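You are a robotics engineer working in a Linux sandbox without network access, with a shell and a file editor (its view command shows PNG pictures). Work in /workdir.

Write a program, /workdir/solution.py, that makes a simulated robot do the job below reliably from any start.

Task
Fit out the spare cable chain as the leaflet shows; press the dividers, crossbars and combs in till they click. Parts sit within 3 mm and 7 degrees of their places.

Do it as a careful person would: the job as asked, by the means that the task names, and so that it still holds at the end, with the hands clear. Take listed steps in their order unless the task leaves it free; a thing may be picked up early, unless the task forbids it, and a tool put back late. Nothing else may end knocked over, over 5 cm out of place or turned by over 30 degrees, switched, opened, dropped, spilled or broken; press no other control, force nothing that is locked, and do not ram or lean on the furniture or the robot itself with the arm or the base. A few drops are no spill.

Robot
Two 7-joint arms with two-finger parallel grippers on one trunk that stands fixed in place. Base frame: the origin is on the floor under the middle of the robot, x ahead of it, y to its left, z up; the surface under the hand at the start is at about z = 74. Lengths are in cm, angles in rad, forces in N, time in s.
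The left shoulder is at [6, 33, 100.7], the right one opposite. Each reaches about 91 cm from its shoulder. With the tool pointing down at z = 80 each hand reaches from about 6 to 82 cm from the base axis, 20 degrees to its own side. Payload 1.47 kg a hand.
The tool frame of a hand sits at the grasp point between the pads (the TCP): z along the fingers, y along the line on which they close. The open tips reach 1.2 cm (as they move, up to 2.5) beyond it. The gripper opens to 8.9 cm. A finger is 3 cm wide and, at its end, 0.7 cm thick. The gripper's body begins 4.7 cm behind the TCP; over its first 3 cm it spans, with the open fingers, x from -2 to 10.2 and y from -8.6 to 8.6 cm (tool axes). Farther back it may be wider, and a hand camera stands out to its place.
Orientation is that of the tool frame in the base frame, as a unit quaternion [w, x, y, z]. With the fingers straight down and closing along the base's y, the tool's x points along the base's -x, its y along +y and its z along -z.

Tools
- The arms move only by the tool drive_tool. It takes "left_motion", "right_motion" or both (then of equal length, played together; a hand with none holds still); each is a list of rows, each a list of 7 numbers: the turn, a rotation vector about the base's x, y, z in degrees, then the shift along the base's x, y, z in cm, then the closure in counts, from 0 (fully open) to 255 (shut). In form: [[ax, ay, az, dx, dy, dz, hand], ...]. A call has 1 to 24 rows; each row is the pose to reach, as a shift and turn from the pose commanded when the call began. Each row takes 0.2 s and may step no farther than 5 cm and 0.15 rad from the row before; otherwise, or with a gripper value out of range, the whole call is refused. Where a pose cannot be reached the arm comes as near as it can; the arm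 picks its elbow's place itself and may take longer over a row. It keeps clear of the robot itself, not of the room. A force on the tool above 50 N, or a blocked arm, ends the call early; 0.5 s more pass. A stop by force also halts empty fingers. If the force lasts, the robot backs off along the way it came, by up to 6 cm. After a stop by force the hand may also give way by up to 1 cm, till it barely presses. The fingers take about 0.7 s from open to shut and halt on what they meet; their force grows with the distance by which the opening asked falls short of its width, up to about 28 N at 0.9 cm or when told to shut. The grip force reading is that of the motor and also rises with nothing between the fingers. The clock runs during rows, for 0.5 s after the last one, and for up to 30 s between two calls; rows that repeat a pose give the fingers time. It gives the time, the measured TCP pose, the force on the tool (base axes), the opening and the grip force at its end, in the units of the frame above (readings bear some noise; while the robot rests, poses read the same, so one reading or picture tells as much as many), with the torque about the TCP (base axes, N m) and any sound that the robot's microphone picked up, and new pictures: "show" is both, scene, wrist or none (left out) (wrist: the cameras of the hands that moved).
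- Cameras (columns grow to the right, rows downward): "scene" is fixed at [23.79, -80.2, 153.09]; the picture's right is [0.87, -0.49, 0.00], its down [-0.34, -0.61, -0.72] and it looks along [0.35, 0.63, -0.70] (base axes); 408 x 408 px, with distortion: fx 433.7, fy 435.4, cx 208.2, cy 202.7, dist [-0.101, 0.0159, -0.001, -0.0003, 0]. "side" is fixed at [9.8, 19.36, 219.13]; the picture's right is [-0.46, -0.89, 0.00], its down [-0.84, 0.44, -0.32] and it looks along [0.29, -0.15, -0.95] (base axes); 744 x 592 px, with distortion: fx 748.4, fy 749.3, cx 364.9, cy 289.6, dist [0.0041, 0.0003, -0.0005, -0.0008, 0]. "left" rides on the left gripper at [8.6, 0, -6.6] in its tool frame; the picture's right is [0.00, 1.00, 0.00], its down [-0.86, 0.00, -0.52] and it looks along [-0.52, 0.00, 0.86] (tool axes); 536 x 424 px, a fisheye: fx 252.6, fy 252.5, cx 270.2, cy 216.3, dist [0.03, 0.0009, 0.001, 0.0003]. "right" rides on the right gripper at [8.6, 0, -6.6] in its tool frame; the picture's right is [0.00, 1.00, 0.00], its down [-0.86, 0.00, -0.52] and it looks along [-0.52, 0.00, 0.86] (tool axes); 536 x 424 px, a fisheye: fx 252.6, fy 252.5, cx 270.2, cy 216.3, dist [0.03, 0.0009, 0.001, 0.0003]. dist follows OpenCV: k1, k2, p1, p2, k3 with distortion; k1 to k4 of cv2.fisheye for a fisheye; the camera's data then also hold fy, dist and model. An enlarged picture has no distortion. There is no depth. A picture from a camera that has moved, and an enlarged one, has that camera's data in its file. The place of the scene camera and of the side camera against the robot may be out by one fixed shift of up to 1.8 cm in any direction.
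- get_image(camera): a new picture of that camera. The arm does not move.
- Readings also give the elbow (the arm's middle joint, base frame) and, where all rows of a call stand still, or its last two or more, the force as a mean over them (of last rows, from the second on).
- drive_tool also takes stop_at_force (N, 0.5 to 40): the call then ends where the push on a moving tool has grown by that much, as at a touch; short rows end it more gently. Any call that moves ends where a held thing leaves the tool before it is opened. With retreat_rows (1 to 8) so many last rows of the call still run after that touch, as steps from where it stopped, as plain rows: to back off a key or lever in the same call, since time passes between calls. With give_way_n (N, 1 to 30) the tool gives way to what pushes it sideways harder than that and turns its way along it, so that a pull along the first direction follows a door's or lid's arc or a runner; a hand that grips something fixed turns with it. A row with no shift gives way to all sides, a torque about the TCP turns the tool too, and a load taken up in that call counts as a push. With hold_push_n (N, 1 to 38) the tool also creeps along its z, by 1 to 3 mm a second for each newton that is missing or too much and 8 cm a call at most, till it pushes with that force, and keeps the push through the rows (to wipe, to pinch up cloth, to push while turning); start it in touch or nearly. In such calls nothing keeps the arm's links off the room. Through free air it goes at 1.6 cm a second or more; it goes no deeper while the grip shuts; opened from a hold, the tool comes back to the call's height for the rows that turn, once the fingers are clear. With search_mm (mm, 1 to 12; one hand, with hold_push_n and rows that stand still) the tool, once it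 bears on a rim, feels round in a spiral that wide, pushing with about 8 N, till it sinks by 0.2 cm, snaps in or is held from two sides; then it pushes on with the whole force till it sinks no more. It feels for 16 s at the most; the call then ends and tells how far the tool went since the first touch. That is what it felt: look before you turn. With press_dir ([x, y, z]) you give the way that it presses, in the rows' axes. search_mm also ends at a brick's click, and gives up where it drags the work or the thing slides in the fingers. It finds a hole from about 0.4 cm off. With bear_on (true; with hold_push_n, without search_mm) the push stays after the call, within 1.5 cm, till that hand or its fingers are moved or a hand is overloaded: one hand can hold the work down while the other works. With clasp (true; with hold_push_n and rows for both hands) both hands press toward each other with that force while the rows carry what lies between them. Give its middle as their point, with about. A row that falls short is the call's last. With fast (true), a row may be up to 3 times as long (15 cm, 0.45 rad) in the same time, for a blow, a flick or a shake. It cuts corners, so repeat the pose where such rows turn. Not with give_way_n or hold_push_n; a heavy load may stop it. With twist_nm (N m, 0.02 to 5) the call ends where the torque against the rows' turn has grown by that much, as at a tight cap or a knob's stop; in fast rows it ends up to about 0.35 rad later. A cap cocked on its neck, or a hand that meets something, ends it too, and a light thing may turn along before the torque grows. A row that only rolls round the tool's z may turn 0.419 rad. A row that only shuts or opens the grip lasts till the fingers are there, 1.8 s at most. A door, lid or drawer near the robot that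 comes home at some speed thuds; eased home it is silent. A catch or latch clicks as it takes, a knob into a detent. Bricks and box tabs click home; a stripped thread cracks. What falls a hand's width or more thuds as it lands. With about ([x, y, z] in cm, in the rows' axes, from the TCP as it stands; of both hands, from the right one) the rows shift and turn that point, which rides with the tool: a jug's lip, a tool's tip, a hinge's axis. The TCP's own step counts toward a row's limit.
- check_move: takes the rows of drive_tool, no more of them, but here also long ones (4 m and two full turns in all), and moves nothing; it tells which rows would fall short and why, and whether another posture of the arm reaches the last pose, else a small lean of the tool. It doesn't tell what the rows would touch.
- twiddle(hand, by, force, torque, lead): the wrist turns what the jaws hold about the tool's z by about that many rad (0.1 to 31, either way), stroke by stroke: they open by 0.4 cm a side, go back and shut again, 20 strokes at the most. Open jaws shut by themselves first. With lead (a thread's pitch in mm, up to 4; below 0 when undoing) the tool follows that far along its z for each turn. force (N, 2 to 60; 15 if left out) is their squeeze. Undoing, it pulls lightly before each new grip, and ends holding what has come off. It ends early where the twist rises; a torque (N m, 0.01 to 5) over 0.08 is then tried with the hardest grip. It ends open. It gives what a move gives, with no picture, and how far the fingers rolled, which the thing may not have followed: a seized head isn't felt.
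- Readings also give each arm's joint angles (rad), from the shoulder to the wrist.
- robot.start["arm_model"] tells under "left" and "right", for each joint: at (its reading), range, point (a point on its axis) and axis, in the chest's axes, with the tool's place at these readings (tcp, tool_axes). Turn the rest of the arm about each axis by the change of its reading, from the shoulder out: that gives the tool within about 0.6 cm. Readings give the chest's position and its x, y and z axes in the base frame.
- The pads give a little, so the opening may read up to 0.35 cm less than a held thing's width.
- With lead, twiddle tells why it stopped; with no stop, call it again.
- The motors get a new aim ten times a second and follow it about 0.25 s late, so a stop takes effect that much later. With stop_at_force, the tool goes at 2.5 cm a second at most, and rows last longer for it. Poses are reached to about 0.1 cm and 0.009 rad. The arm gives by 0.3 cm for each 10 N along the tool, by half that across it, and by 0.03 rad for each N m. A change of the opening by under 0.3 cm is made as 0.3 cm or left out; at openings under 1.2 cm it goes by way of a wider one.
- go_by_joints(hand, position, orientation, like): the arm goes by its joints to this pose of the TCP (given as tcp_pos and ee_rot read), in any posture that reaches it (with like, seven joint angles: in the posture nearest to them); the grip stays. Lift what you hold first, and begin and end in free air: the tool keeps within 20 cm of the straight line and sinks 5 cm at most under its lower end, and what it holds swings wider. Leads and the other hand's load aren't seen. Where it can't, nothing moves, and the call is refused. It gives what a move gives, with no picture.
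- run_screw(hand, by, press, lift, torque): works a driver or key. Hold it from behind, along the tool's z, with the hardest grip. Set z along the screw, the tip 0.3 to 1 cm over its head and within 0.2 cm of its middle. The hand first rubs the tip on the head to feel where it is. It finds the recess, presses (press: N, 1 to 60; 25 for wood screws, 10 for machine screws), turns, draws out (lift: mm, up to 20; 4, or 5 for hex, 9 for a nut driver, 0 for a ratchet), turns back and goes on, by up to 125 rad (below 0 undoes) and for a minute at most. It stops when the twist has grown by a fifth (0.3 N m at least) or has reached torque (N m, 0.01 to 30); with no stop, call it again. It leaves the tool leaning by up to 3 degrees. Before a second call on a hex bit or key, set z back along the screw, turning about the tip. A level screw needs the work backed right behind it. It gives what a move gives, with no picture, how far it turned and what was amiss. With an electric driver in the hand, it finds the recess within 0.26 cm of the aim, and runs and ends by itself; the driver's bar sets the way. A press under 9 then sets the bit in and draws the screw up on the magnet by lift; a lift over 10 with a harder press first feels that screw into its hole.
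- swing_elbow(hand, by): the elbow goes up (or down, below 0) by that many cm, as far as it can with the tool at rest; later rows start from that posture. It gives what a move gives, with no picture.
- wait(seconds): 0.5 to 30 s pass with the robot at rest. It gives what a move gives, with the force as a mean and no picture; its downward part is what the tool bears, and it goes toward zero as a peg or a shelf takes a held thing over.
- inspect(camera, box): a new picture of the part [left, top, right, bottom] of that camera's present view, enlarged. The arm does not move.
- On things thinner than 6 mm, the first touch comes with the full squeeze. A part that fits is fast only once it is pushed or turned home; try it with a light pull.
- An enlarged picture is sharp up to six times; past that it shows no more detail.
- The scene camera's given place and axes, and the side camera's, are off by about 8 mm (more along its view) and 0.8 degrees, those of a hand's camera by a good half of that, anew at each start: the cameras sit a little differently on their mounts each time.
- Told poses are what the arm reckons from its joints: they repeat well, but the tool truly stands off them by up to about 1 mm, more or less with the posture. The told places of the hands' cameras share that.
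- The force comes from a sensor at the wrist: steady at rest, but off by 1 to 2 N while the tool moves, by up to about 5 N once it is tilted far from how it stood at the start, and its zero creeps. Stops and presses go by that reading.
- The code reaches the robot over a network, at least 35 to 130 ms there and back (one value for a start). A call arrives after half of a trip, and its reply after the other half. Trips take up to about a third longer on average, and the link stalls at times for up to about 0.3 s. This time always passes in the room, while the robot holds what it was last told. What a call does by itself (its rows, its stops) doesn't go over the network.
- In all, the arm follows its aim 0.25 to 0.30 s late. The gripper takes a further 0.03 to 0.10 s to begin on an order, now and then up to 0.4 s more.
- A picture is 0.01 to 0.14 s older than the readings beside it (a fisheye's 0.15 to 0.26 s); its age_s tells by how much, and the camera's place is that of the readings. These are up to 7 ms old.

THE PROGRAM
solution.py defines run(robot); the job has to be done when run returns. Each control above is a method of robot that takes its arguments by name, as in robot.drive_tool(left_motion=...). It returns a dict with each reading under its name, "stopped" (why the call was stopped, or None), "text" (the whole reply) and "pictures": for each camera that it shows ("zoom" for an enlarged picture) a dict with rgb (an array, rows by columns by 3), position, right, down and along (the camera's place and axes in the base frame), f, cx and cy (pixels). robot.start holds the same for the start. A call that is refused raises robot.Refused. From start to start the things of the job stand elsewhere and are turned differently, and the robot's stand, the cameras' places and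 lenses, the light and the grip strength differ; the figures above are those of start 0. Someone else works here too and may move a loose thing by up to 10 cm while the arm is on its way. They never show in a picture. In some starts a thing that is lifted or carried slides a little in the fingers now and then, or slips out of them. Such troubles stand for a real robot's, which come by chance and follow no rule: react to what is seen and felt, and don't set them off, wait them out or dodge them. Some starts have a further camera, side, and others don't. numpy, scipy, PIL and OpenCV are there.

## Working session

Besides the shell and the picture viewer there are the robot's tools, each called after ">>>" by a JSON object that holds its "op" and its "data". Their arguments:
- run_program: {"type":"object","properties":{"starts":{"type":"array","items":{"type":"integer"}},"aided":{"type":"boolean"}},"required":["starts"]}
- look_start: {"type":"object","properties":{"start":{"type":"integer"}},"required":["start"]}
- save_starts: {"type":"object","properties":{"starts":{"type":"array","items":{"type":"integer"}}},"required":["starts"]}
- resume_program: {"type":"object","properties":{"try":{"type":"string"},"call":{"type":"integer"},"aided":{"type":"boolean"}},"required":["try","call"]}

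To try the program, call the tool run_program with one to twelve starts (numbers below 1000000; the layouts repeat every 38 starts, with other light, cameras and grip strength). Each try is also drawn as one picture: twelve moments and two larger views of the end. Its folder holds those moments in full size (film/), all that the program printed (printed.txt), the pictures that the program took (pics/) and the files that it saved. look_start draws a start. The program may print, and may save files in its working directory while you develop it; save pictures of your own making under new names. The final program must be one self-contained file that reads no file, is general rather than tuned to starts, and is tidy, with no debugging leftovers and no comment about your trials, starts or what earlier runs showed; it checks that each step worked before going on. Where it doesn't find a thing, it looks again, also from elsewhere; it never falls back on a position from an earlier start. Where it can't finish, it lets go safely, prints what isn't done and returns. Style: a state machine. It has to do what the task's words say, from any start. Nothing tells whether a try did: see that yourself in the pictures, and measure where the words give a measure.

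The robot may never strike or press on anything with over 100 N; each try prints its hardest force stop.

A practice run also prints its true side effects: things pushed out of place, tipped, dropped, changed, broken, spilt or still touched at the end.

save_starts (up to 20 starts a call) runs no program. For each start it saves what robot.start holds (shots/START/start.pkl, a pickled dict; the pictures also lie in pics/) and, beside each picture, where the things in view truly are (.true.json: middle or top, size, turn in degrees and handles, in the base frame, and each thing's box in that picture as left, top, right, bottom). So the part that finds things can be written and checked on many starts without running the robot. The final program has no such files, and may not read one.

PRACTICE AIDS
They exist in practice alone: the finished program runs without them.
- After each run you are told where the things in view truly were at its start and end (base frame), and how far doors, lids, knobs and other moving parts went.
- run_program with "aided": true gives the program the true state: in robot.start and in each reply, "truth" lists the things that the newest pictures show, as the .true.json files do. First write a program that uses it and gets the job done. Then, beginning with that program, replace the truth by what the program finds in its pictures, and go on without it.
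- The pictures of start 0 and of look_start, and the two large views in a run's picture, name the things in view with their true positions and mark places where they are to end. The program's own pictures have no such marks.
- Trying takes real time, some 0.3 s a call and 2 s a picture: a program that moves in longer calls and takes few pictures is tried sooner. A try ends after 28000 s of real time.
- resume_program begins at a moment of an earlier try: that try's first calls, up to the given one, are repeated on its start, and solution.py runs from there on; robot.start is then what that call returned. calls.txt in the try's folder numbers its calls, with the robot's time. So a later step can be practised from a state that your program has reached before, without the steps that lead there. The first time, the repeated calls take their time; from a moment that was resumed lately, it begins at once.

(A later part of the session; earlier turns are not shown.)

```bash
cd /workdir && ls && wc -l src/* && cat build.py && cat hooks.py && cat inj.py
```

```text
ba.py
build.py
chain13.pkl
chainfit.py
collect.py
dev.py
dv.py
e1.py
e2.py
e3.py
e4.py
e5.py
ed.py
fing.py
hooks.py
inj.py
ins.py
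kin0.py
lg.sh
lib0.py
lib1.py
lib2.py
loc
loc_base_0.res
loc_base_1.res
loc_new_0.res
loc_new_1.res
mksee.py
mont.py
o1.txt
o2.txt
old
pics
pk.py
pk2.py
pv.pkl
rp.py
rs.sh
runs
sb.sh
sc.py
see
see.out
shots
solution.py
src
start0
t.py
t10.py
t11.py
t12.py
t13.py
t13s.py
t14.py
t15.py
t16.py
t17.py
t18.py
t19.py
t2.py
t20.py
t3.py
t4.py
t5.py
t6.py
t8.py
t9.py
tsee.py
tsee2.py
tsee3.py
v
worlds
x.py
x_survey.py
xd.txt
    97 src/a_base.py
   151 src/b_shape.py
   132 src/c_models.py
   371 src/d_view.py
   397 src/e_world.py
   265 src/f_arm.py
   510 src/g_plan.py
   501 src/h_job.py
  2424 total
import glob,sys
src=''.join(open(f).read() for f in sorted(glob.glob('/workdir/src/*.py')))
if len(sys.argv)>1:
    src="import os\nos.environ['OMP_NUM_THREADS']=os.environ['OPENBLAS_NUM_THREADS']='1'\n"+src+''.join('\n\n'+open(f).read() for f in ['/workdir/hooks.py']+[a for a in sys.argv[1:] if a.endswith('.py')])
open('/workdir/solution.py','w').write(src)
compile(src,'solution.py','exec'); print(len(src.split('\n')),'lines')
import pickle,time,sys,traceback,io,builtins
np.set_printoptions(precision=2,suppress=True,linewidth=220)
cv2.setNumThreads(1)
LIVE=not globals().get('OFFLINE')
LOG=open('log.txt','w') if LIVE else sys.stdout
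TAPE=open('tape.pkl','wb') if LIVE else None
def log(*a): builtins.print(*a,file=LOG,flush=True)
def print(*a): log('!!',*a); LIVE and builtins.print(*a)
_call=Link.call; NCALL=[0]; NPIC=[0]; TRUTH={}
def packr(r):
    r=dict(r); r['pictures']={k:{**p,'rgb':cv2.imencode('.png',p['rgb'],[cv2.IMWRITE_PNG_COMPRESSION,1])[1]} for k,p in (r.get('pictures') or {}).items()}; return r
def call(self,tool,**a):
    try: r=_call(self,tool,**a)
    except Setback as e:
        log('#-',tool,'REFUSED',e)
        if LIVE: pickle.dump((NCALL[0],tool,str(e)),TAPE); TAPE.flush()
        raise
    NCALL[0]+=1
    if LIVE: pickle.dump((NCALL[0],tool,packr(r)),TAPE); TAPE.flush()
    h=a.get('hand') or a.get('camera') or ('left' if 'left_motion' in a else 'right' if 'right_motion' in a else None)
    extra=[t for t in r['text'].split('\n') if t and not t.startswith(('left','right','chest','time_s','truth','stopped'))]
    R=self.readings
    if tool=='inspect': NPIC[0]+=1; log('#%d'%NCALL[0],'pic',h,a['box'])
    elif h: log('#%d'%NCALL[0],'%.0f'%R['time_s'],tool[:5],h[0],len(a.get(h+'_motion',[])),{k:v for k,v in a.items() if k not in('hand','position','orientation','like','left_motion','right_motion')} or '',R[h+'_tcp_pos'],'F',R[h+'_force'],'w',R[h+'_width'],R[h+'_grip_force'],(r['stopped'] or '')[:200],*extra)
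    elif extra: log('#%d'%NCALL[0],tool,*extra)
    return r
Link.call=call
NAMES={'divider':'chain divider','shelf':'chain shelf','crossbar':'chain crossbar','comb':'tie comb','leaflet':'cable chain leaflet'}
def truth_of(kind,p):
    c=[(np.linalg.norm(np.array(u['centre'])-p),i,u) for i,u in enumerate(JOB[0].link.readings.get('truth') or []) if u['name']==NAMES.get(kind.name,kind.name)] if JOB else []
    if not c: return ''
    u=min(c)[2]; return 'truth-d %s tilt %s'%(np.array(u['centre'])-p,u.get('tilt'))
JOB=[]
def pp(T): return '%s r%s'%(T[:3,3],np.degrees(untwist(T)[:3]).round(1))
def dd(A,B): return 'd%s r%s'%((B-A)[:3,3],np.degrees(untwist(B@inverse(A))[:3]).round(1))
def wrap(cls,name,after):
    f=getattr(cls,name)
    def g(*a,**k):
        t0=time.process_time(); two=bool(after.__kwdefaults__); pre=after(None,*a) if two else None
        r=f(*a,**k); m=after(r,*a,pre=pre) if two else after(r,*a)
        log('   ',name,m,'(%.1fs)'%(time.process_time()-t0)); return r
    g.__name__=name; setattr(cls,name,g)
LASTFIT=[None]; _fe=fit_edges; FITS=[]
def fit_edges(shapes,T,views,*a):
    r=_fe(shapes,T,views,*a); LASTFIT[0]=r; r.views=views; r.shapes=shapes; return r
def keep(name,r):
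    if not LIVE and r is not None: FITS.append((NCALL[0],name,r))
def _see(r,self,view,hold,c): keep('see',r); return '%.2f n%d %s hold %s'%(r.score,r.count,dd(hold,r.T),r.T[:3,3])+' '+(truth_of(JOB[0].thing.kind,(JOB[0].arm.T@r.T)[:3,3]) if JOB else '')
wrap(Pinch,'see',_see)
def _ver(r,self,thing,T,*a): keep('verify',r); return r and '%.2f n%d %s %s'%(r.score,r.count,dd(T,r.T),truth_of(thing.kind,r.T[:3,3]))
wrap(World,'verify',_ver)
def _rel(r,self,thing,*a,pre=None):
    if pre is None: return [thing.T.copy()]
    return '%s %.2f %s at %s tilt %.0f %s'%(r,getattr(thing,'score',0),dd(pre[0],thing.T),thing.place,angle(thing.T[:3,2],Z),truth_of(thing.kind,thing.place))
wrap(World,'relocate',_rel)
def _rc(r,self,views,place,*a,pre=None):
    if pre is None: return [self.chain.copy()]
    keep('chain',LASTFIT[0]); return '%s %.2f n%d moved %s now %s'%(r,LASTFIT[0].score,LASTFIT[0].count,apply(self.chain@inverse(pre[0]),place)-place,pp(self.chain))
wrap(World,'refit_chain',_rc)
wrap(World,'update',lambda r,self,v:(None if self.chain is None else pp(self.chain),len(self.things),' | '.join('%s %s %.2f'%(t.kind.name[:5],t.place.round(1),getattr(t,'score',0)) for t in self.things if t.seat is None) if len(v)>4 else ''))
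wrap(Planner,'pick',lambda p,self:p and '%s %s pinch%d cost %.1f gap %.1f tilt %.0f bite %.2f'%(p.arm.hand,p.sequel,PINCHES[self.kind].index(p.pinch),p.cost,p.opening-p.pinch.width,angle((self.thing.T@p.grasp)[:3,2],-Z),p.pinch.rate(p.grasp[None])[0][0]))
wrap(Planner,'nudge',lambda d,self:d and ('cost %.1f'%d[0],d[1].hand,(d[3]-d[2])[:2,3].round(1),'tilt %.0f'%angle(d[2][:3,2],-Z),'moves',(d[5]-self.thing.T)[:2,3].round(1),'turn %.0f'%gap(d[5],self.thing.T)[1]))
def _consts():
    C={k:v for k,v in globals().items() if isinstance(v,(Shape,Kind)) or k=='MOUNT'}
    C.update({f'{k.name}{i}':p for k,ps in PINCHES.items() for i,p in enumerate(ps)}); C.update({k.name:k for k in FIXTURES})
    C.update({k:v for k,v in globals().items() if isinstance(v,type) and v.__module__==Job.__module__})
    return C
class _P(pickle.Pickler):
    def persistent_id(s,o): return 'ROBOT' if o is s.robot else s.ids.get(id(o))
    def reducer_override(s,o):
        if isinstance(o,View): return View,(o.rgb,o.f,o.centre,o.T,[],o.white)
        return NotImplemented
class _U(pickle.Unpickler):
    def persistent_load(s,k): return s.robot if k=='ROBOT' else s.C[k]
def save_state(job):
    os.makedirs('st',exist_ok=True); d=dict(job.__dict__); d['state']=job.state.__name__; pics=job.link.readings.pop('pictures',None)
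    with open('st/%04d_%s.pkl'%(NCALL[0],d['state']),'wb') as f:
        p=_P(f); p.robot=job.link.robot; p.ids={id(v):k for k,v in _consts().items()}; p.dump((d,NCALL[0],RANDOM.bit_generator.state))
def load_state(path,robot):
    u=_U(open(path,'rb')); u.robot=robot; u.C=_consts(); d,NCALL[0],RANDOM.bit_generator.state=u.load()
    for t in d['world'].things: t.__dict__.setdefault('jams',[])
    d['world'].__dict__.setdefault('vanished',[])
    job=Job.__new__(Job); job.__dict__.update(d); job.state=getattr(job,d['state']); JOB[:]=[job]; return job
def _state(name):
    f=getattr(Job,name)
    def g(self):
        if LIVE: save_state(self)
        log('==',name,self.thing.kind.name if self.thing else '','call',NCALL[0],'cpu %.0f'%time.process_time(),'setbacks',self.setbacks)
        if STOP and STOP(self,name) or (LIVE and NCALL[0]>CAP): log('STOPPED'); return None
        return f(self)
    g.__name__=name; setattr(Job,name,g)
STOP=None; CAP=1700; RESUME=None
def hook_states():
    for n in 'calibrate survey choose locate decide pick nudge revisit put_down measure hand_over lay carry align insert press let_go push check recover review finish clear'.split():
        if hasattr(Job,n): _state(n)
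def run(robot):
    hook_states()
    job=load_state(RESUME,robot) if RESUME else Job(robot); JOB[:]=[job]
    try: job.run()
    except Exception: log(traceback.format_exc()); raise
    finally: log('END cpu %.0f calls %d pics %d clicks %d'%(time.process_time(),NCALL[0],NPIC[0],job.link.clicks))
# practice only: let parts go at chosen moments, to practise finding and picking them up again
XR=np.random.default_rng(int(time.time()*1000)%100000); XN={}; CAP=2600
XPLAN={('divider',int(XR.integers(1,4))):['align','insert'],('shelf',int(XR.integers(0,2))):['align','insert'],('crossbar',int(XR.integers(0,5))):['align','insert'],('comb',int(XR.integers(0,2))):['align','insert']}
def _inject(name):
    f=getattr(Job,name)
    def g(self):
        k=self.thing.kind; n=k.count-len(self.open_seats(k)); key=(k.name,n)
        if key in XPLAN and k is self.due():
            if key not in XN: XN[key]=XR.choice(XPLAN[key])
            if XN[key]==name:
                XN[key]=None; log('!! XDROP',key,name); a=self.arm
                a.glide(raised(a.aim,2.5 if name=='insert' else 0))
                T=shift(*XR.uniform(-2,2,1),*XR.uniform(-3,3,1),0)@a.aim@turn(Z,XR.uniform(-20,20))
                a.move(T); a.jaws(a.opening+2.5); a.move(raised(a.aim,2)); a.jaws(0)
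                raise Setback('let go for practice')
        return f(self)
    g.__name__=name; setattr(Job,name,g)
for _n in ('measure','carry','align','insert','hand_over'): _inject(_n)
```

```bash
cd /workdir && cat src/g_plan.py
```

```text
# ---------------------------------------------------------------------------
# Planning grasps. A grasp is the pose of the tool in the part's frame.
# ---------------------------------------------------------------------------
SAFE = TABLE + 15   # the height at which the tool may swing about
HOVER = 9.0         # how far before a grasp the hand stops to look


class Pinch:
    """A way to close the jaws on a part: along one of its axes, between low and high, with the
    pads on the patches (boxes that are flat across that axis), in contact over at least that spread.
    Its grasps are step (cm) and turning (degrees) apart. With a skew (degrees), the finger at high
    stands on a ledge of the part, and the other one reaches deeper."""

    def __init__(self, shape, axis, low, high, patches_, step, cost=0.0, spread=0.25, turning=15.0, skew=0.0):
        self.shape, self.axis, self.cost, self.spread = shape, np.eye(3)[axis], cost, spread
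        self.step, self.turning, self.skew = step, turning, skew
        self.width, self.middle = high - low, (low + high) / 2
        grids = [np.meshgrid(*[np.linspace(a, b, int((b - a) / 0.16) + 1 + (b > a)) for a, b in zip(p.min(0), p.max(0))])
                 for p in patches_]
        self.contacts = np.vstack([np.stack(grid, -1).reshape(-1, 3) for grid in grids]) + self.middle * self.axis
        skin = shape.skin(0.3)
        self.juts = skin[np.abs(skin[:, axis] - self.middle) > self.width / 2 + 0.02]

    def rate(self, grasps):
        """How deep the pads bite, how widely the contact is spread, and the cost of that."""
        x, _, z = np.moveaxis(apply(inverse(grasps).astype(np.float32), self.contacts), 2, 0)
        depth = tip_of(self.width) - 0.12 - z
        covered = (np.abs(x) < 1.35) & (depth > 0) & (depth < 3.7)
        count = np.maximum(covered.sum(1), 1)
        bite = (depth * covered).max(1)
        spread = np.sqrt(sum((covered * (v - ((v * covered).sum(1) / count)[:, None]) ** 2).sum(1) for v in (x, z)) / count)
        shallow = 0.4 / (np.minimum(bite, 1.2) + 0.01) + 8 * np.maximum(0.42 - bite, 0)
        return bite, spread, self.cost + 0.55 / (spread + 0.08) + shallow

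    def dip(self, opening):
        """How much nearer the finger tips come to the ground as the jaws shut from that opening."""
        return tip_of(self.width) - tip_of(opening) + (opening - self.width) / 2 * np.tan(np.radians(self.skew))

    def see(self, view, hold, colour):
        """The pose of the part between the pads, from a view that is given in the tool's frame. It is
        taken to sit near hold unless another pose fits clearly better, above all along the line of sight."""
        if not self.skew:
            axis = hold[:3, :3] @ self.axis
            upright = turn(np.cross(axis, Y * np.sign(axis[1])), angle(axis, Y * np.sign(axis[1])))
            hold = pose(upright[:3, :3] @ hold[:3, :3], hold[:3, 3])
            hold = shift(0, -apply(hold, self.middle * self.axis)[1], 0) @ hold
        free = np.r_[self.axis, 1 - self.axis] * ([0.1] * 3 + [0.2] * 3)
        play = 0.004 + 0.04 * np.r_[0, 0, 0, self.axis] + 0.008 * self.skew
        small = view.reduced(min(1.0, 35 / view.scale(hold[:3, 3])))
        tint, fine = small.tint(colour), view.tint(colour)
        sight = unit(hold[:3, 3] - view.eye)
        fits = []
        for spread in (0.0, 1.0, 4.0):
            guesses = [shift(0, 0, sag) @ hold for sag in np.linspace(-0.4, 0.4, 9)]
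            if spread:
                guesses = search(self.shape, scatter(hold, spread * free, 2500), [small], free + play, [tint], 120, 6, 0.6)
            for guess in guesses:
                fit = fit_edges(self.shape, guess, [view], np.geomspace(0.15, 0.03, 5),
                                belief(guess, play + free * (0.4 if spread else 0.12)), 0.008)
                fit.score = 0.8 * fit.score + 0.2 * colour_merit(self.shape, fit.T, view, fine)
                fits.append(fit)
            if max(fit.score for fit in fits) > 0.8 - 0.2 * spread:
                break
        poses = np.array([fit.T for fit in fits])
        length, degrees = gap(hold, poses)
        doubts = np.minimum(0.16 * length + 0.008 * degrees + 0.35 * np.abs((poses - hold)[:, :3, 3] @ sight), 0.3)
        return fits[np.argmax([fit.score for fit in fits] - doubts)]

    @cached_property
    def grasps(self):
        """All usable grasps of this kind, with their bites, spreads and costs."""
        edge = shift(0, self.width / 2, tip_of(self.width))
        found, skewed = [], edge @ turn(X, -self.skew) @ inverse(edge)
        for R in turn(self.axis, np.arange(0, 360, self.turning)) @ frame(np.roll(self.axis, 1), self.axis):
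            x, _, z = (self.contacts @ R[:3, :3]).T
            places = []
            for offset in self.step * np.arange(np.ceil((x.min() - 1) / self.step), (x.max() + 1) / self.step):
                top = z[np.abs(x - offset) < 1.35].min(initial=99)
                places += [(offset, self.middle, top + depth - tip_of(self.width))
                           for depth in (0.28, 0.36, 0.5, 0.62, 0.75, 0.9, 1.05, 1.25, 1.6, 1.95, 2.3, 2.7)]
            grasps = R @ pose(pos=places)
            bite, spread, cost = self.rate(grasps)
            jx, _, jz = np.moveaxis(apply(inverse(grasps), self.juts), 2, 0)
            good = ~((np.abs(jx) < 1.75) & (jz < tip_of(self.width) + (0.02 if self.skew else 0.15))).any(1)
            good &= (bite > 0.12) & (spread > self.spread)
            good &= apply(inverse(grasps), self.shape.corners)[..., 2].min(1) > -4.2
            found += [(grasps[good] @ skewed @ flip, bite[good], spread[good], cost[good]) for flip in (np.eye(4), HALF_TURN)]
        return [np.concatenate(column) for column in zip(*found)]


def both_ends(make):
    return [make(1), make(-1)]


PINCHES = {
    DIVIDERS: [Pinch(DIVIDER, 0, -1.3, 1.3, [box(0, 0.4, (-1.2, 2.2)), box(0, 1.2, (-1.6, -1.3))], 0.3, 0, 0.08, 7.5),
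               Pinch(DIVIDER, 1, -0.2, 0.2, [box(2.6, 0, (-1.3, 0.4)),
                                             *both_ends(lambda s: box((s * 0.7, s * 1.3), 0, (0.5, 2.2)))], 0.3),
               Pinch(DIVIDER, 1, -0.6, 0.6, [box(2.6, 0, (-1.6, -1.3))], 0.3, 0.5),
               Pinch(DIVIDER, 2, -2.2, 2.2, both_ends(lambda s: box((s * 0.4, s * 0.9), 0.4, 0)), 0.25, 0.3, 0.18),
               Pinch(DIVIDER, 2, -2.2, -1.3, both_ends(lambda s: box(2.0, (s * 0.2, s * 0.6), 0)), 0.25, 2.0, skew=11)],
    SHELVES: [Pinch(SHELF, 0, -1.2, 1.2, [box(0, 3.0, 0.4)], 0.4),
              Pinch(SHELF, 1, -2.6, 2.6, [box(1.0, 0, 0.4)], 0.3),
              Pinch(SHELF, 2, -0.2, 0.2, [box(2.4, 3.0, 0)], 0.6, 0.5)],
    CROSSBARS: [Pinch(CROSSBAR, 0, -1.1, 1.1, [box(0, 11.6, (0, 0.7))], 0.7),
                Pinch(CROSSBAR, 2, 0, 0.7, [box(2.2, 8.4, 0)], 1.0, 0.5)],
    COMBS: [Pinch(COMB, 0, -0.6, 0.6, [box(0, 8.8, (-1.3, -0.1)),
                                       *[box(0, (y - 0.1, y + 0.1), (0.1, 1.9)) for y in 1.3 * np.arange(-3, 4)]], 0.45),
            Pinch(COMB, 2, -1.9, 1.9, [box(0.88, 6.0, 0)], 0.35),
            Pinch(COMB, 2, -1.3, 1.9, both_ends(lambda s: box(1.2, (s * 3.5, s * 4.3), 0)), 0.2, 1.5, 0.3)],
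}
SEATS = {
    DIVIDERS: [shift(x, y, 2.75) @ turn(Z, 90) for y in (PITCH, -PITCH) for x in (DIVIDER_X, -DIVIDER_X)],
    SHELVES: [shift(0, y, 3.35) @ turn(Z, 90) for y in (PITCH, -PITCH)],
    CROSSBARS: [shift(0, k * PITCH, 5.1) @ turn(Z, 90) for k in range(-2, 3)],
    COMBS: [shift(0, y, 2.45) @ turn(Z, 90) for y in (COMB_Y, -COMB_Y)],
}
# The pinch by which a part is set in, and the most lean, the most offset and the least bite for that.
SETTING = {DIVIDERS: (1, 32, 0.5, 1.6), SHELVES: (1, 32, 0.5, 0.75), CROSSBARS: (0, 32, 1.6, 0.4), COMBS: (0, 32, 1.1, 1.4)}


def setting_cost(kind, pinch, grasps, bite, cost, slack=1.0):
    """What it costs to set a part in with these grasps; infinite where it won't do."""
    which, lean, offset, least = SETTING[kind]
    tips = grasps[:, :3, 3] + (tip_of(pinch.width) - bite[:, None] / 2) * grasps[:, :3, 2]
    off = np.linalg.norm(tips[:, :2], axis=1)
    leaning = np.min([angle(grasps[:, :3, 2], -T[2, :3]) for T in kind.shape.alike], axis=0)
    good = (pinch is PINCHES[kind][which]) & (leaning < lean * slack) & (off < offset * slack) & (bite > least / slack)
    return np.where(good, cost + 0.06 * leaning + 0.8 * off, np.inf)


SHUT_TIPS = faces_of(prism(rounded(1.55, tip_of(0), tip_of(0) - 4, 0.38, False), 1, (-0.7, 0.7)))


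@lru_cache(maxsize=64)
def probes(opening):
    """Points on the gripper in groups, each with the margins (sideways, down) that it needs."""
    fine, coarse, tip = fingers(opening).skin(0.35), fingers(opening).skin(0.6), tip_of(opening)
    corners = fingers(opening).corners
    return [(corners[corners[:, 2] > tip - 0.45], 0.15, 0.02), (PALM.corners, 1.2, 0.6),
            (fine[fine[:, 2] > tip - 2.0], 0.15, 0.02), (coarse[coarse[:, 2] <= tip - 2.0], 0.3, 0.1),
            (PALM.skin(1.6), 1.2, 0.6)]


def fits_in(relief, poses, opening, room=0.0):
    """At which of the poses the gripper keeps clear of the relief, with that much room to spare sideways."""
    free = np.ones(len(poses), bool)
    for points, sideways, down in probes(round(opening, 1)):
        left = np.flatnonzero(free)
        for k in range(0, len(left), 500):
            some = left[k:k + 500]
            free[some] = relief.clearance(apply(poses[some], points), sideways + room).min(1) > down
    return free


def back(T, length):
    return T @ shift(0, 0, -length)


def raised(T, height):
    return shift(0, 0, height) @ T


def above(arm, T, height=SAFE):
    """The poses at that height above T, drawn in a little where the arm is stretched."""
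    T = np.array(T)
    inward = unit((arm.joints.shoulder - T[..., :3, 3]) * [1, 1, 0])
    T[..., 2, 3] = np.maximum(T[..., 2, 3], height)
    T[..., :3, 3] += inward * np.clip(arm.joints.stretch(T) - arm.joints.SPAN + 3, 0, 5)[..., None]
    return T


def hands_apart(giver, giver_width, taker, taker_width):
    """The least distance between two grippers while one takes over from the other."""
    least = np.inf
    for a, wide_a, b, wide_b in ((giver, giver_width, taker, taker_width), (taker, taker_width, giver, giver_width)):
        for opening, lengths in ((wide_b, (0,)), (wide_b + 1.0, (0, 1.5, 4))):
            points = np.vstack([group[0] for group in probes(round(opening, 1))[2:]])
            for length in lengths:
                local = apply(inverse(a) @ back(b, length), points)
                local = local[np.linalg.norm(local, axis=1) < 20]
                least = min(least, fingers(round(wide_a, 1)).distance(local).min(), PALM.distance(local).min() - 0.5)
    return least


class Pick:
    def __init__(self, arm, pinch, grasp, opening, q, cost, sequel):
        self.arm, self.pinch, self.grasp, self.opening, self.q = arm, pinch, grasp, opening, q
        self.cost, self.sequel = cost, sequel


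class Planner:
    """Plans for one part, in the world as it stands. seats: the places that are open to it."""

    def __init__(self, world, arms, thing, seats):
        self.world, self.arms, self.thing, self.kind, self.seats = world, arms, thing, thing.kind, seats
        self.relief = world.relief(thing)

    def other(self, arm):
        return self.arms[self.arms.index(arm) - 1]

    @staticmethod
    def cheapest(arm, paths, costs, batch=20, batches=4):
        """Of the paths that the arm can follow, the (index, cost, first joint angles) of the cheapest."""
        stretch = arm.joints.stretch(paths).max(1)
        guess = costs + np.where(stretch < arm.joints.SPAN, 0.1 * np.maximum(stretch - arm.joints.SPAN + 4, 0) ** 2, np.inf)
        order = np.argsort(guess)[:np.isfinite(guess).sum()]
        first = np.unique(np.round(paths[order, 0, :3, :2].reshape(-1, 6) * 6), True, axis=0)[1]
        order = order[np.sort(first)]
        found = []
        for k in range(0, min(len(order), batch * batches), batch):
            some = order[k:k + batch]
            q, strain = arm.joints.postures(paths[some])
            found += [(j, costs[j] + s, angles) for j, s, angles in zip(some, strain, q) if np.isfinite(s)]
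            if found:
                break
        return sorted(found, key=lambda entry: entry[1])

    def settings(self, arm, pinch, grasps, costs, room=0.0):
        """For each grasp the least cost of setting the part in with it, and the seat's pose for that."""
        best, seats = np.full(len(grasps), np.inf), np.zeros((len(grasps), 4, 4))
        usable = np.flatnonzero(np.isfinite(costs))
        for rank, seat in enumerate(self.seats if len(usable) else ()):
            for T in seat @ self.kind.shape.alike:
                tools = self.world.chain @ T @ grasps[usable]
                free = (tools[:, 2, 2] < -0.5) & (arm.joints.stretch(tools) < arm.joints.SPAN)
                for opening in (pinch.width, pinch.width + 0.6):
                    free[free] = fits_in(self.relief, tools[free], opening, room)
                if not free.any():
                    continue
                tools = tools[free]
                _, first, group = np.unique(np.round(tools[:, :3, :2].reshape(-1, 6) * 20), True, True, axis=0)
                paths = np.stack([above(arm, tools[first]), tools[first]], 1)
                total = costs[usable[free]] + arm.joints.postures(paths)[1][group.ravel()] + 0.02 * rank
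                better = usable[free][total < best[usable[free]]]
                best[better], seats[better] = total[total < best[usable[free]]], T
            if np.isfinite(best).any() and self.kind is DIVIDERS and best.min() < 2:
                break
        return best, seats

    @lru_cache(maxsize=2)
    def takings(self, arm):
        """The pinch, and a choice of grasps with their costs, by which the arm could set the part in."""
        pinch = PINCHES[self.kind][SETTING[self.kind][0]]
        grasps, bite, _, cost = pinch.grasps
        costs, _ = self.settings(arm, pinch, grasps, setting_cost(self.kind, pinch, grasps, bite, cost))
        order = np.argsort(costs)[:np.isfinite(costs).sum()]
        return pinch, grasps[order], costs[order]

    def passings(self, arm, pinch, grasps):
        """For each grasp the cost of passing the part on to the other arm, as far as a quick test tells,
        for each of the other's takings."""
        theirs, takings, costs = self.takings(self.other(arm))
        corners = fingers(round(pinch.width + 0.5, 1)).corners
        corners = np.vstack([corners[corners[:, 2] > tip_of(pinch.width) - 5], PALM.corners[16:32]])
        table = np.full((len(grasps), min(len(takings), 30)), np.inf)
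        chosen = evenly(len(takings), 30) if len(takings) > 60 else np.arange(table.shape[1])
        for column, k in enumerate(chosen):
            open_angle = np.flatnonzero(grasps[:, :3, 2] @ takings[k, :3, 2] < 0.4)
            points = apply(inverse(takings[k]) @ grasps[open_angle], corners).reshape(-1, 3).astype(np.float32)
            distance = fingers(round(theirs.width + 0.5, 1)).distance(points).reshape(-1, len(corners)).min(1)
< truncated lines 264-288 >
...])
        for k in np.argsort(table[0])[:min(8, np.isfinite(table).sum())]:
            if hands_apart(grasp, pinch.width, takings[k], theirs.width) > least:
                meeting = self.meeting(arm, grasp, takings[k])
                if meeting:
                    return table[0, k], theirs, takings[k], meeting
        return None

    def missed(self, tools):
        """The cost of trying tool poses again that are like those which have failed."""
        gaps = [gap(miss, tools) for miss in self.thing.misses]
        return sum(2.5 * np.exp(-(length / 1.5) ** 2 - (degrees / 30) ** 2) for length, degrees in gaps)

    def free_grasps(self, arm, pinch):
        """The grasps that the arm may get at where the part lies, with their openings and costs."""
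        grasps, bite, _, cost = pinch.grasps
        tools = self.thing.T @ grasps
        chosen = np.flatnonzero((tools[:, 2, 2] < -0.3) & (arm.joints.stretch(tools) < arm.joints.SPAN))
        way_in = ((0, pinch.width + 0.5), (0, pinch.width), (1.5, pinch.width + 0.5), (4, pinch.width + 0.5))
        for length, opening in way_in:
            chosen = chosen[fits_in(self.relief, back(tools[chosen], length), opening, -0.15)]
        tools = tools[chosen]
        free = np.all([fits_in(self.relief, back(tools, length), opening) for length, opening in way_in], axis=0)
        easy = free & fits_in(self.relief, tools, pinch.width + 0.8, 0.15)
        roomy = easy & fits_in(self.relief, tools, pinch.width + 1.3, 0.45)
        extra = 0.02 * angle(tools[:, :3, 2], -Z) + 4.0 * ~free + 1.0 * ~easy + 0.6 * ~roomy + self.missed(tools)
        return grasps[chosen], bite[chosen], cost[chosen], extra, pinch.width + 0.5 + 0.3 * easy + 0.5 * roomy

    def picks(self, arm, pinch):
        """The arm's best pick with that pinch for each sequel: set in, pass on, lay aside."""
        grasps, bite, firmness, extra, openings = self.free_grasps(arm, pinch)
        if not len(grasps):
            return
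        tools = self.thing.T @ grasps
        paths = np.stack([above(arm, back(tools, HOVER)), back(tools, HOVER), tools,
                          above(arm, raised(tools, 7))], 1)
        sequels = {"set": lambda: self.settings(arm, pinch, grasps,
                                                setting_cost(self.kind, pinch, grasps, bite, 0 * firmness))[0],
                   "pass": lambda: 1.5 + self.passings(arm, pinch, grasps)[0].min(1, initial=np.inf),
                   "lay": lambda: 7.0 + 0.3 * np.linalg.norm(tools[:, :3, 3] - self.thing.place, axis=1)}
        for sequel, further in sequels.items():
            if sequel != "lay" and not self.seats:
                continue
            for k, cost, q in self.cheapest(arm, paths, firmness + extra + further())[:6]:
                if sequel != "pass" or self.passing(arm, pinch, grasps[k], 0.4):
                    yield Pick(arm, pinch, grasps[k], openings[k], q, cost, sequel)
                    if sequel == "set" and cost < 4:
                        return
                    break

    def pick(self):
        found = [pick for arm in self.arms for pinch in PINCHES[self.kind] for pick in self.picks(arm, pinch)]
        return min(found, key=lambda pick: pick.cost, default=None)

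    def laying(self, arm, grasp):
        """Where the arm lays the part aside: the part's pose there and the joint angles above it, or None."""
        shape = self.kind.shape
        spots = np.array([[x, y, TABLE] for x in np.arange(34, 72, 2.0) for y in np.arange(-44, 45, 2.0)])
        ring = turn(Z, np.arange(0, 360, 10.0))[:, :3, 0]
        crowding = sum((self.relief.clearance(spots[:, None] + ring * r, 0.75) < -0.2).any(1) * weight
                       for r, weight in ((0, 99), (1.4, 99), (2.8, 99), (shape.radius - 1, 99), (shape.radius + 0.4, 99),
                                         (shape.radius + 1.8, 5), (shape.radius + 3.2, 2), (shape.radius + 4.6, 1)))
        costs = crowding + 0.06 * np.linalg.norm((spots - [40, 0, TABLE]) * [1, 1.3, 0], axis=1)
        for rests in (self.kind.rests, [self.thing.T * np.pad(np.ones((3, 3)), (0, 1)) + np.diag([0, 0, 0, 1])]):
            turns = turn(Z, np.arange(0, 360, 30.0))[:, None, None] @ np.array(rests)[:, None] @ shape.alike
            odds = np.broadcast_to(np.arange(len(rests))[:, None] * 3.0, turns.shape[:3]).ravel()
            turns = turns.reshape(-1, 4, 4)
            for k in np.argsort(costs)[:min(12, (costs < 99).sum()):3]:
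                parts = self.relief.settled(shape, shift(spots[k]) @ turns)
                drop = np.full(len(parts), np.inf)
                for height in (1.2, 0.8, 0.5, 0.25, 0.1, 0.03):
                    drop[fits_in(self.relief, raised(parts, height) @ grasp, arm.pinch.width)
                         & fits_in(self.relief, raised(parts, height) @ grasp, arm.pinch.width + 1.0)] = height
                parts[:, 2, 3] += np.minimum(drop, 2)
                tools = parts @ grasp
                paths = np.stack([above(arm, tools), tools, back(tools, 4)], 1)
                for j, _, q in self.cheapest(arm, paths, odds + 5 * drop + 0.02 * angle(tools[:, :3, 2], -Z))[:1]:
                    return parts[j], q
        return None

    def lookout(self, arm, point, points, distance=26.0):
        """Two poses side by side from which the arm's camera sees the points well, with the joint angles
        and the cost; or None."""
        sights = np.concatenate([[np.eye(4)]] + [turn(Z, np.arange(0, 360, 45.0)) @ turn(Y, lean) for lean in (18, 35, 50)])
        bodies = self.world.bodies(self.thing, point, 12)
        hidden = [np.any([shape.hides(apply(inverse(T), point + distance * sight[:3, 2]), apply(inverse(T), points), 0.3)
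                          for shape, T in bodies] + [np.zeros(len(points), bool)], axis=0).mean() for sight in sights]
        cameras = (shift(point) @ sights @ shift(0, 0, distance))[:, None] @ turn(Z, np.arange(0, 360, 45.0)) @ DOWN
        tools = (cameras @ turn(X, -17) @ inverse(arm.mount)).reshape(-1, 4, 4)
        paths = np.stack([tools @ shift(0, s, 0) for s in (-4.5, 4.5)], 1)
        paths[..., 2, 3] += np.maximum(SAFE - 1 - paths[..., 2, 3].min(1, keepdims=True), 0)
        costs = np.repeat(8 * np.array(hidden) + 0.03 * angle(sights[:, :3, 2], Z), 8) + 0.01 * angle(tools[:, :3, 2], -Z)
        for side in paths.transpose(1, 0, 2, 3):
            costs[~fits_in(self.relief, raised(side, -2), OPEN, 1.0)] = np.inf
        for k, cost, q in self.cheapest(arm, paths, costs)[:1]:
            return paths[k], q, cost
        return None

    def pushing(self):
        """How to press on top of the part: the arm, the tool's pose and the joint angles above it; or None."""
        top = self.thing.place + Z * self.kind.shape.corners[:, 2].max()
        tools = back(pose(pos=top) @ turn(Z, np.arange(0, 360, 90.0)) @ DOWN, tip_of(0))
        costs = np.where(fits_in(self.relief, raised(tools, -0.2), 0), np.abs(tools[:, 0, 0]), np.inf)
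        found = [(cost, arm, tools[k], q) for arm in self.arms
                 for k, cost, q in self.cheapest(arm, np.stack([above(arm, back(tools, HOVER)), tools], 1), costs)]
        return min(found, key=lambda entry: entry[0])[1:] if found else None

    def shoves(self, arm, count=150000):
        """Poses of the arm's shut finger tips close to the part, ways in which they would shove it, and costs."""
        shape, T, whole = self.kind.shape, self.thing.T, self.world.relief()
        x, y, _ = self.thing.place - arm.joints.shoulder
        reaching = RANDOM.random(count) < 0.5
        heading = np.degrees(np.arctan2(y, x)) + RANDOM.normal(0, np.where(reaching, 15, 360))
        lean = RANDOM.uniform(0, np.where(reaching, 55, 35))
        roll = RANDOM.normal(90 * RANDOM.integers(0, 4, count), RANDOM.choice([2, 45], count))
        ways = turn(Z, RANDOM.integers(0, 24, count) * 15.0)[:, :3, 0]
        spots = RANDOM.normal(RANDOM.choice(apply(T, shape.skin(0.5)), count), [0.5, 0.5, 0])
        spots -= ways * RANDOM.uniform(0.8, 2.0 + lean / 30)[:, None]
        tools = back(pose(pos=spots) @ turn(Z, heading) @ turn(Y, -lean) @ turn(Z, roll) @ DOWN, tip_of(0))
        chosen = np.flatnonzero(arm.joints.stretch(tools) < arm.joints.SPAN)[:25000]
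        tools, ways = tools[chosen], ways[chosen]
        tips = fingers(0).skin(0.5)
        tips = apply(tools, tips[tips[:, 2] > tip_of(0) - 2]).astype(np.float32)
        lift = 0.06 - whole.clearance(tips, 0.15).min(1)
        tools[:, 2, 3] += lift
        ahead = tips + (0.9 * ways + lift[:, None] * Z)[:, None].astype(np.float32)
        catch = -Relief([(shape, T)], TABLE - 9).clearance(ahead).min(1)
        chosen = np.flatnonzero((catch > 0.2) & (arm.joints.stretch(tools) < arm.joints.SPAN - 0.5))
        for length in (0, 1.5, 4):
            chosen = chosen[fits_in(whole, back(tools[chosen], length), 0)]
        _, group, sizes = np.unique(ways[chosen], False, True, True, axis=0)
        chosen = chosen[np.argsort(RANDOM.random(len(chosen)) * sizes[group.ravel()])[:1000]]
        tools, ways = tools[chosen], ways[chosen]
        jammed = sum(8 * np.exp(-(angle(ways, jam) / 40) ** 2) for jam in self.thing.jams)
        doubt = ~fits_in(whole, tools, 0, 0.15) + 10 * np.maximum(0.45 - catch[chosen], 0)
        return tools, ways, 0.02 * angle(tools[:, :3, 2], -Z) + doubt + jammed + self.missed(tools)

    def shoved(self, tools, ways, step=0.25):
        """Slide the part in thought. Yields, for several lengths, the shoves that get so far and its poses then."""
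        shape = self.kind.shape
        skin = shape.skin(shape.radius / 8)
        start = apply(self.thing.T, skin)
        sunk, inertia = np.minimum(self.relief.clearance(start, -0.15), 0), start[:, :2].var(0).sum()
        alive, T = np.arange(len(tools)), np.tile(self.thing.T, (len(tools), 1, 1))
        for length in np.arange(step, 12.1, step):
            if not len(alive):
                return
            tips, rows = pose(pos=ways[alive] * length) @ tools[alive], np.arange(len(alive))
            normals = tips[:, :3, :3] @ SHUT_TIPS[:, :3].T
            level = np.linalg.norm(normals[:, :2], axis=1) + 1e-6
            for again in (False, True):
                points = apply(T, skin)
                depths = -(apply(inverse(raised(tips, 0.15)), points) @ SHUT_TIPS[:, :3].T + SHUT_TIPS[:, 3]) / level[:, None]
                point = depths.min(2).argmax(1)
                face = depths[rows, point].argmin(1)
                depth, normal = depths[rows, point, face], unit(normals[rows, :, face] * [1, 1, 0])
                if not again:
                    good = np.where(depth > 0, level[rows, face] > 0.6, length < 1.3)
                middle = apply(T, shape.middle[None])[:, 0]
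                force, lever = normal + 0.6 * ways[alive], points[rows, point] - middle
                spin = np.cross(lever, force) * Z / inertia
                size = np.maximum(depth, 0) / np.maximum(((force + np.cross(spin, lever)) * normal).sum(1), 0.3)
                T = pose(pos=middle) @ twist(np.c_[spin, force] * size[:, None]) @ pose(pos=-middle) @ T
            climb = np.maximum(sunk - self.relief.clearance(apply(T, skin), -0.15), 0).max(1)
            T[:, 2, 3] += climb
            good &= climb < 0.25
            if length % 1 == 0:
                good[good] = fits_in(self.relief, tips[good], 0)
            alive, T = alive[good], T[good]
            if 1 <= length <= 2 or length in (2.5, 3, 4, 6, 8, 10, 12):
                yield length, alive, T

    def ease(self, ends):
        """The cost of picking the part up, were it slid to these poses. Where there would still be no
        way, it tells how far the part is out of reach, how crowded it is and how little has changed."""
        shape, start = self.kind.shape, self.thing.T
        lowest = apply(start, shape.corners)[:, 2].min()
        ends = ends.copy()
        ends[:, 2, 3] = np.minimum(ends, self.relief.settled(shape, ends))[:, 2, 3]
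        points = apply(ends, shape.skin(1.0))
        far = np.min([np.linalg.norm(ends[:, :3, 3] - arm.joints.shoulder, axis=1) for arm in self.arms], 0)
        change = np.linalg.norm(points - apply(start, shape.skin(1.0)), axis=2).mean(1)
        best = (25 + np.maximum(far - 70, 0) - self.relief.clearance(points, 2.4).clip(None, 0).mean(1)
                - 3 * np.minimum(change, 2.0) + 6 + 99 * (change < 0.6))
        for pinch in PINCHES[self.kind]:
            grasps, bite, _, cost = pinch.grasps
            tools = start @ grasps
            chosen = np.flatnonzero((bite > 0.3) & (tools[:, 2, 2] < -0.4))
            chosen = chosen[fits_in(Relief([], lowest), tools[chosen], pinch.width + 0.5)]
            chosen = chosen[np.argsort(cost[chosen])]
            rough = np.round(tools[chosen, :3].reshape(-1, 12) * np.tile([3, 3, 3, 0.6], 3))
            for k in chosen[np.sort(np.unique(rough, True, axis=0)[1])][:60]:
                tools = ends @ grasps[k]
                stretch = np.min([arm.joints.stretch(tools) for arm in self.arms], 0) - Kinematics.SPAN
                total = cost[k] + 0.02 * angle(tools[0, :3, 2], -Z) + np.maximum(stretch + 5, 0) + 99 * (stretch > -0.5)
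                for opening, room, more in ((0.6, 0, 3.0), (1.3, 0.45, 0.0)):
                    better = total + more < best
                    better[better] = fits_in(self.relief, tools[better], pinch.width + opening, room)
                    best[better] = total[better] + more
        on_table = ((points[..., :2] > AREA[0] + 11) & (points[..., :2] < AREA[1] - 11)).all((1, 2))
        return best + 50 * ~on_table

    def nudge(self):
        """A way to shove the part to where it can be picked up: its cost, the arm, the tool's first and last
        pose, the joint angles above them and the part's last pose; or None."""
        options = []
        for arm in self.arms:
            tools, ways, costs = self.shoves(arm)
            for length, alive, ends in self.shoved(tools, ways):
                options += [(arm, tools[k], shift(length * ways[k]) @ tools[k], end, costs[k] + 0.15 * length)
                            for k, end in zip(alive, ends)]
        if not options:
            return None
        arms, first, last, ends, costs = map(np.array, zip(*options))
        rough = np.round(np.c_[ends[:, :2, 3] / 0.8, 5 * ends[:, :2, :3].reshape(-1, 6)])
        _, some, group = np.unique(rough, True, True, axis=0)
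        costs = costs + self.ease(ends[some])[group.ravel()] + 0.03 * gap(self.thing.T, ends)[1]
        found = []
        for arm in self.arms:
            paths = np.stack([above(arm, back(first, HOVER)), back(first, HOVER), first, last, back(last, 5)], 1)
            found += [(cost, arm, first[k], last[k], q, ends[k])
                      for k, cost, q in self.cheapest(arm, paths, np.where(arms == arm, costs, np.inf))[:1]]
        return min(found, key=lambda entry: entry[0], default=None)
```

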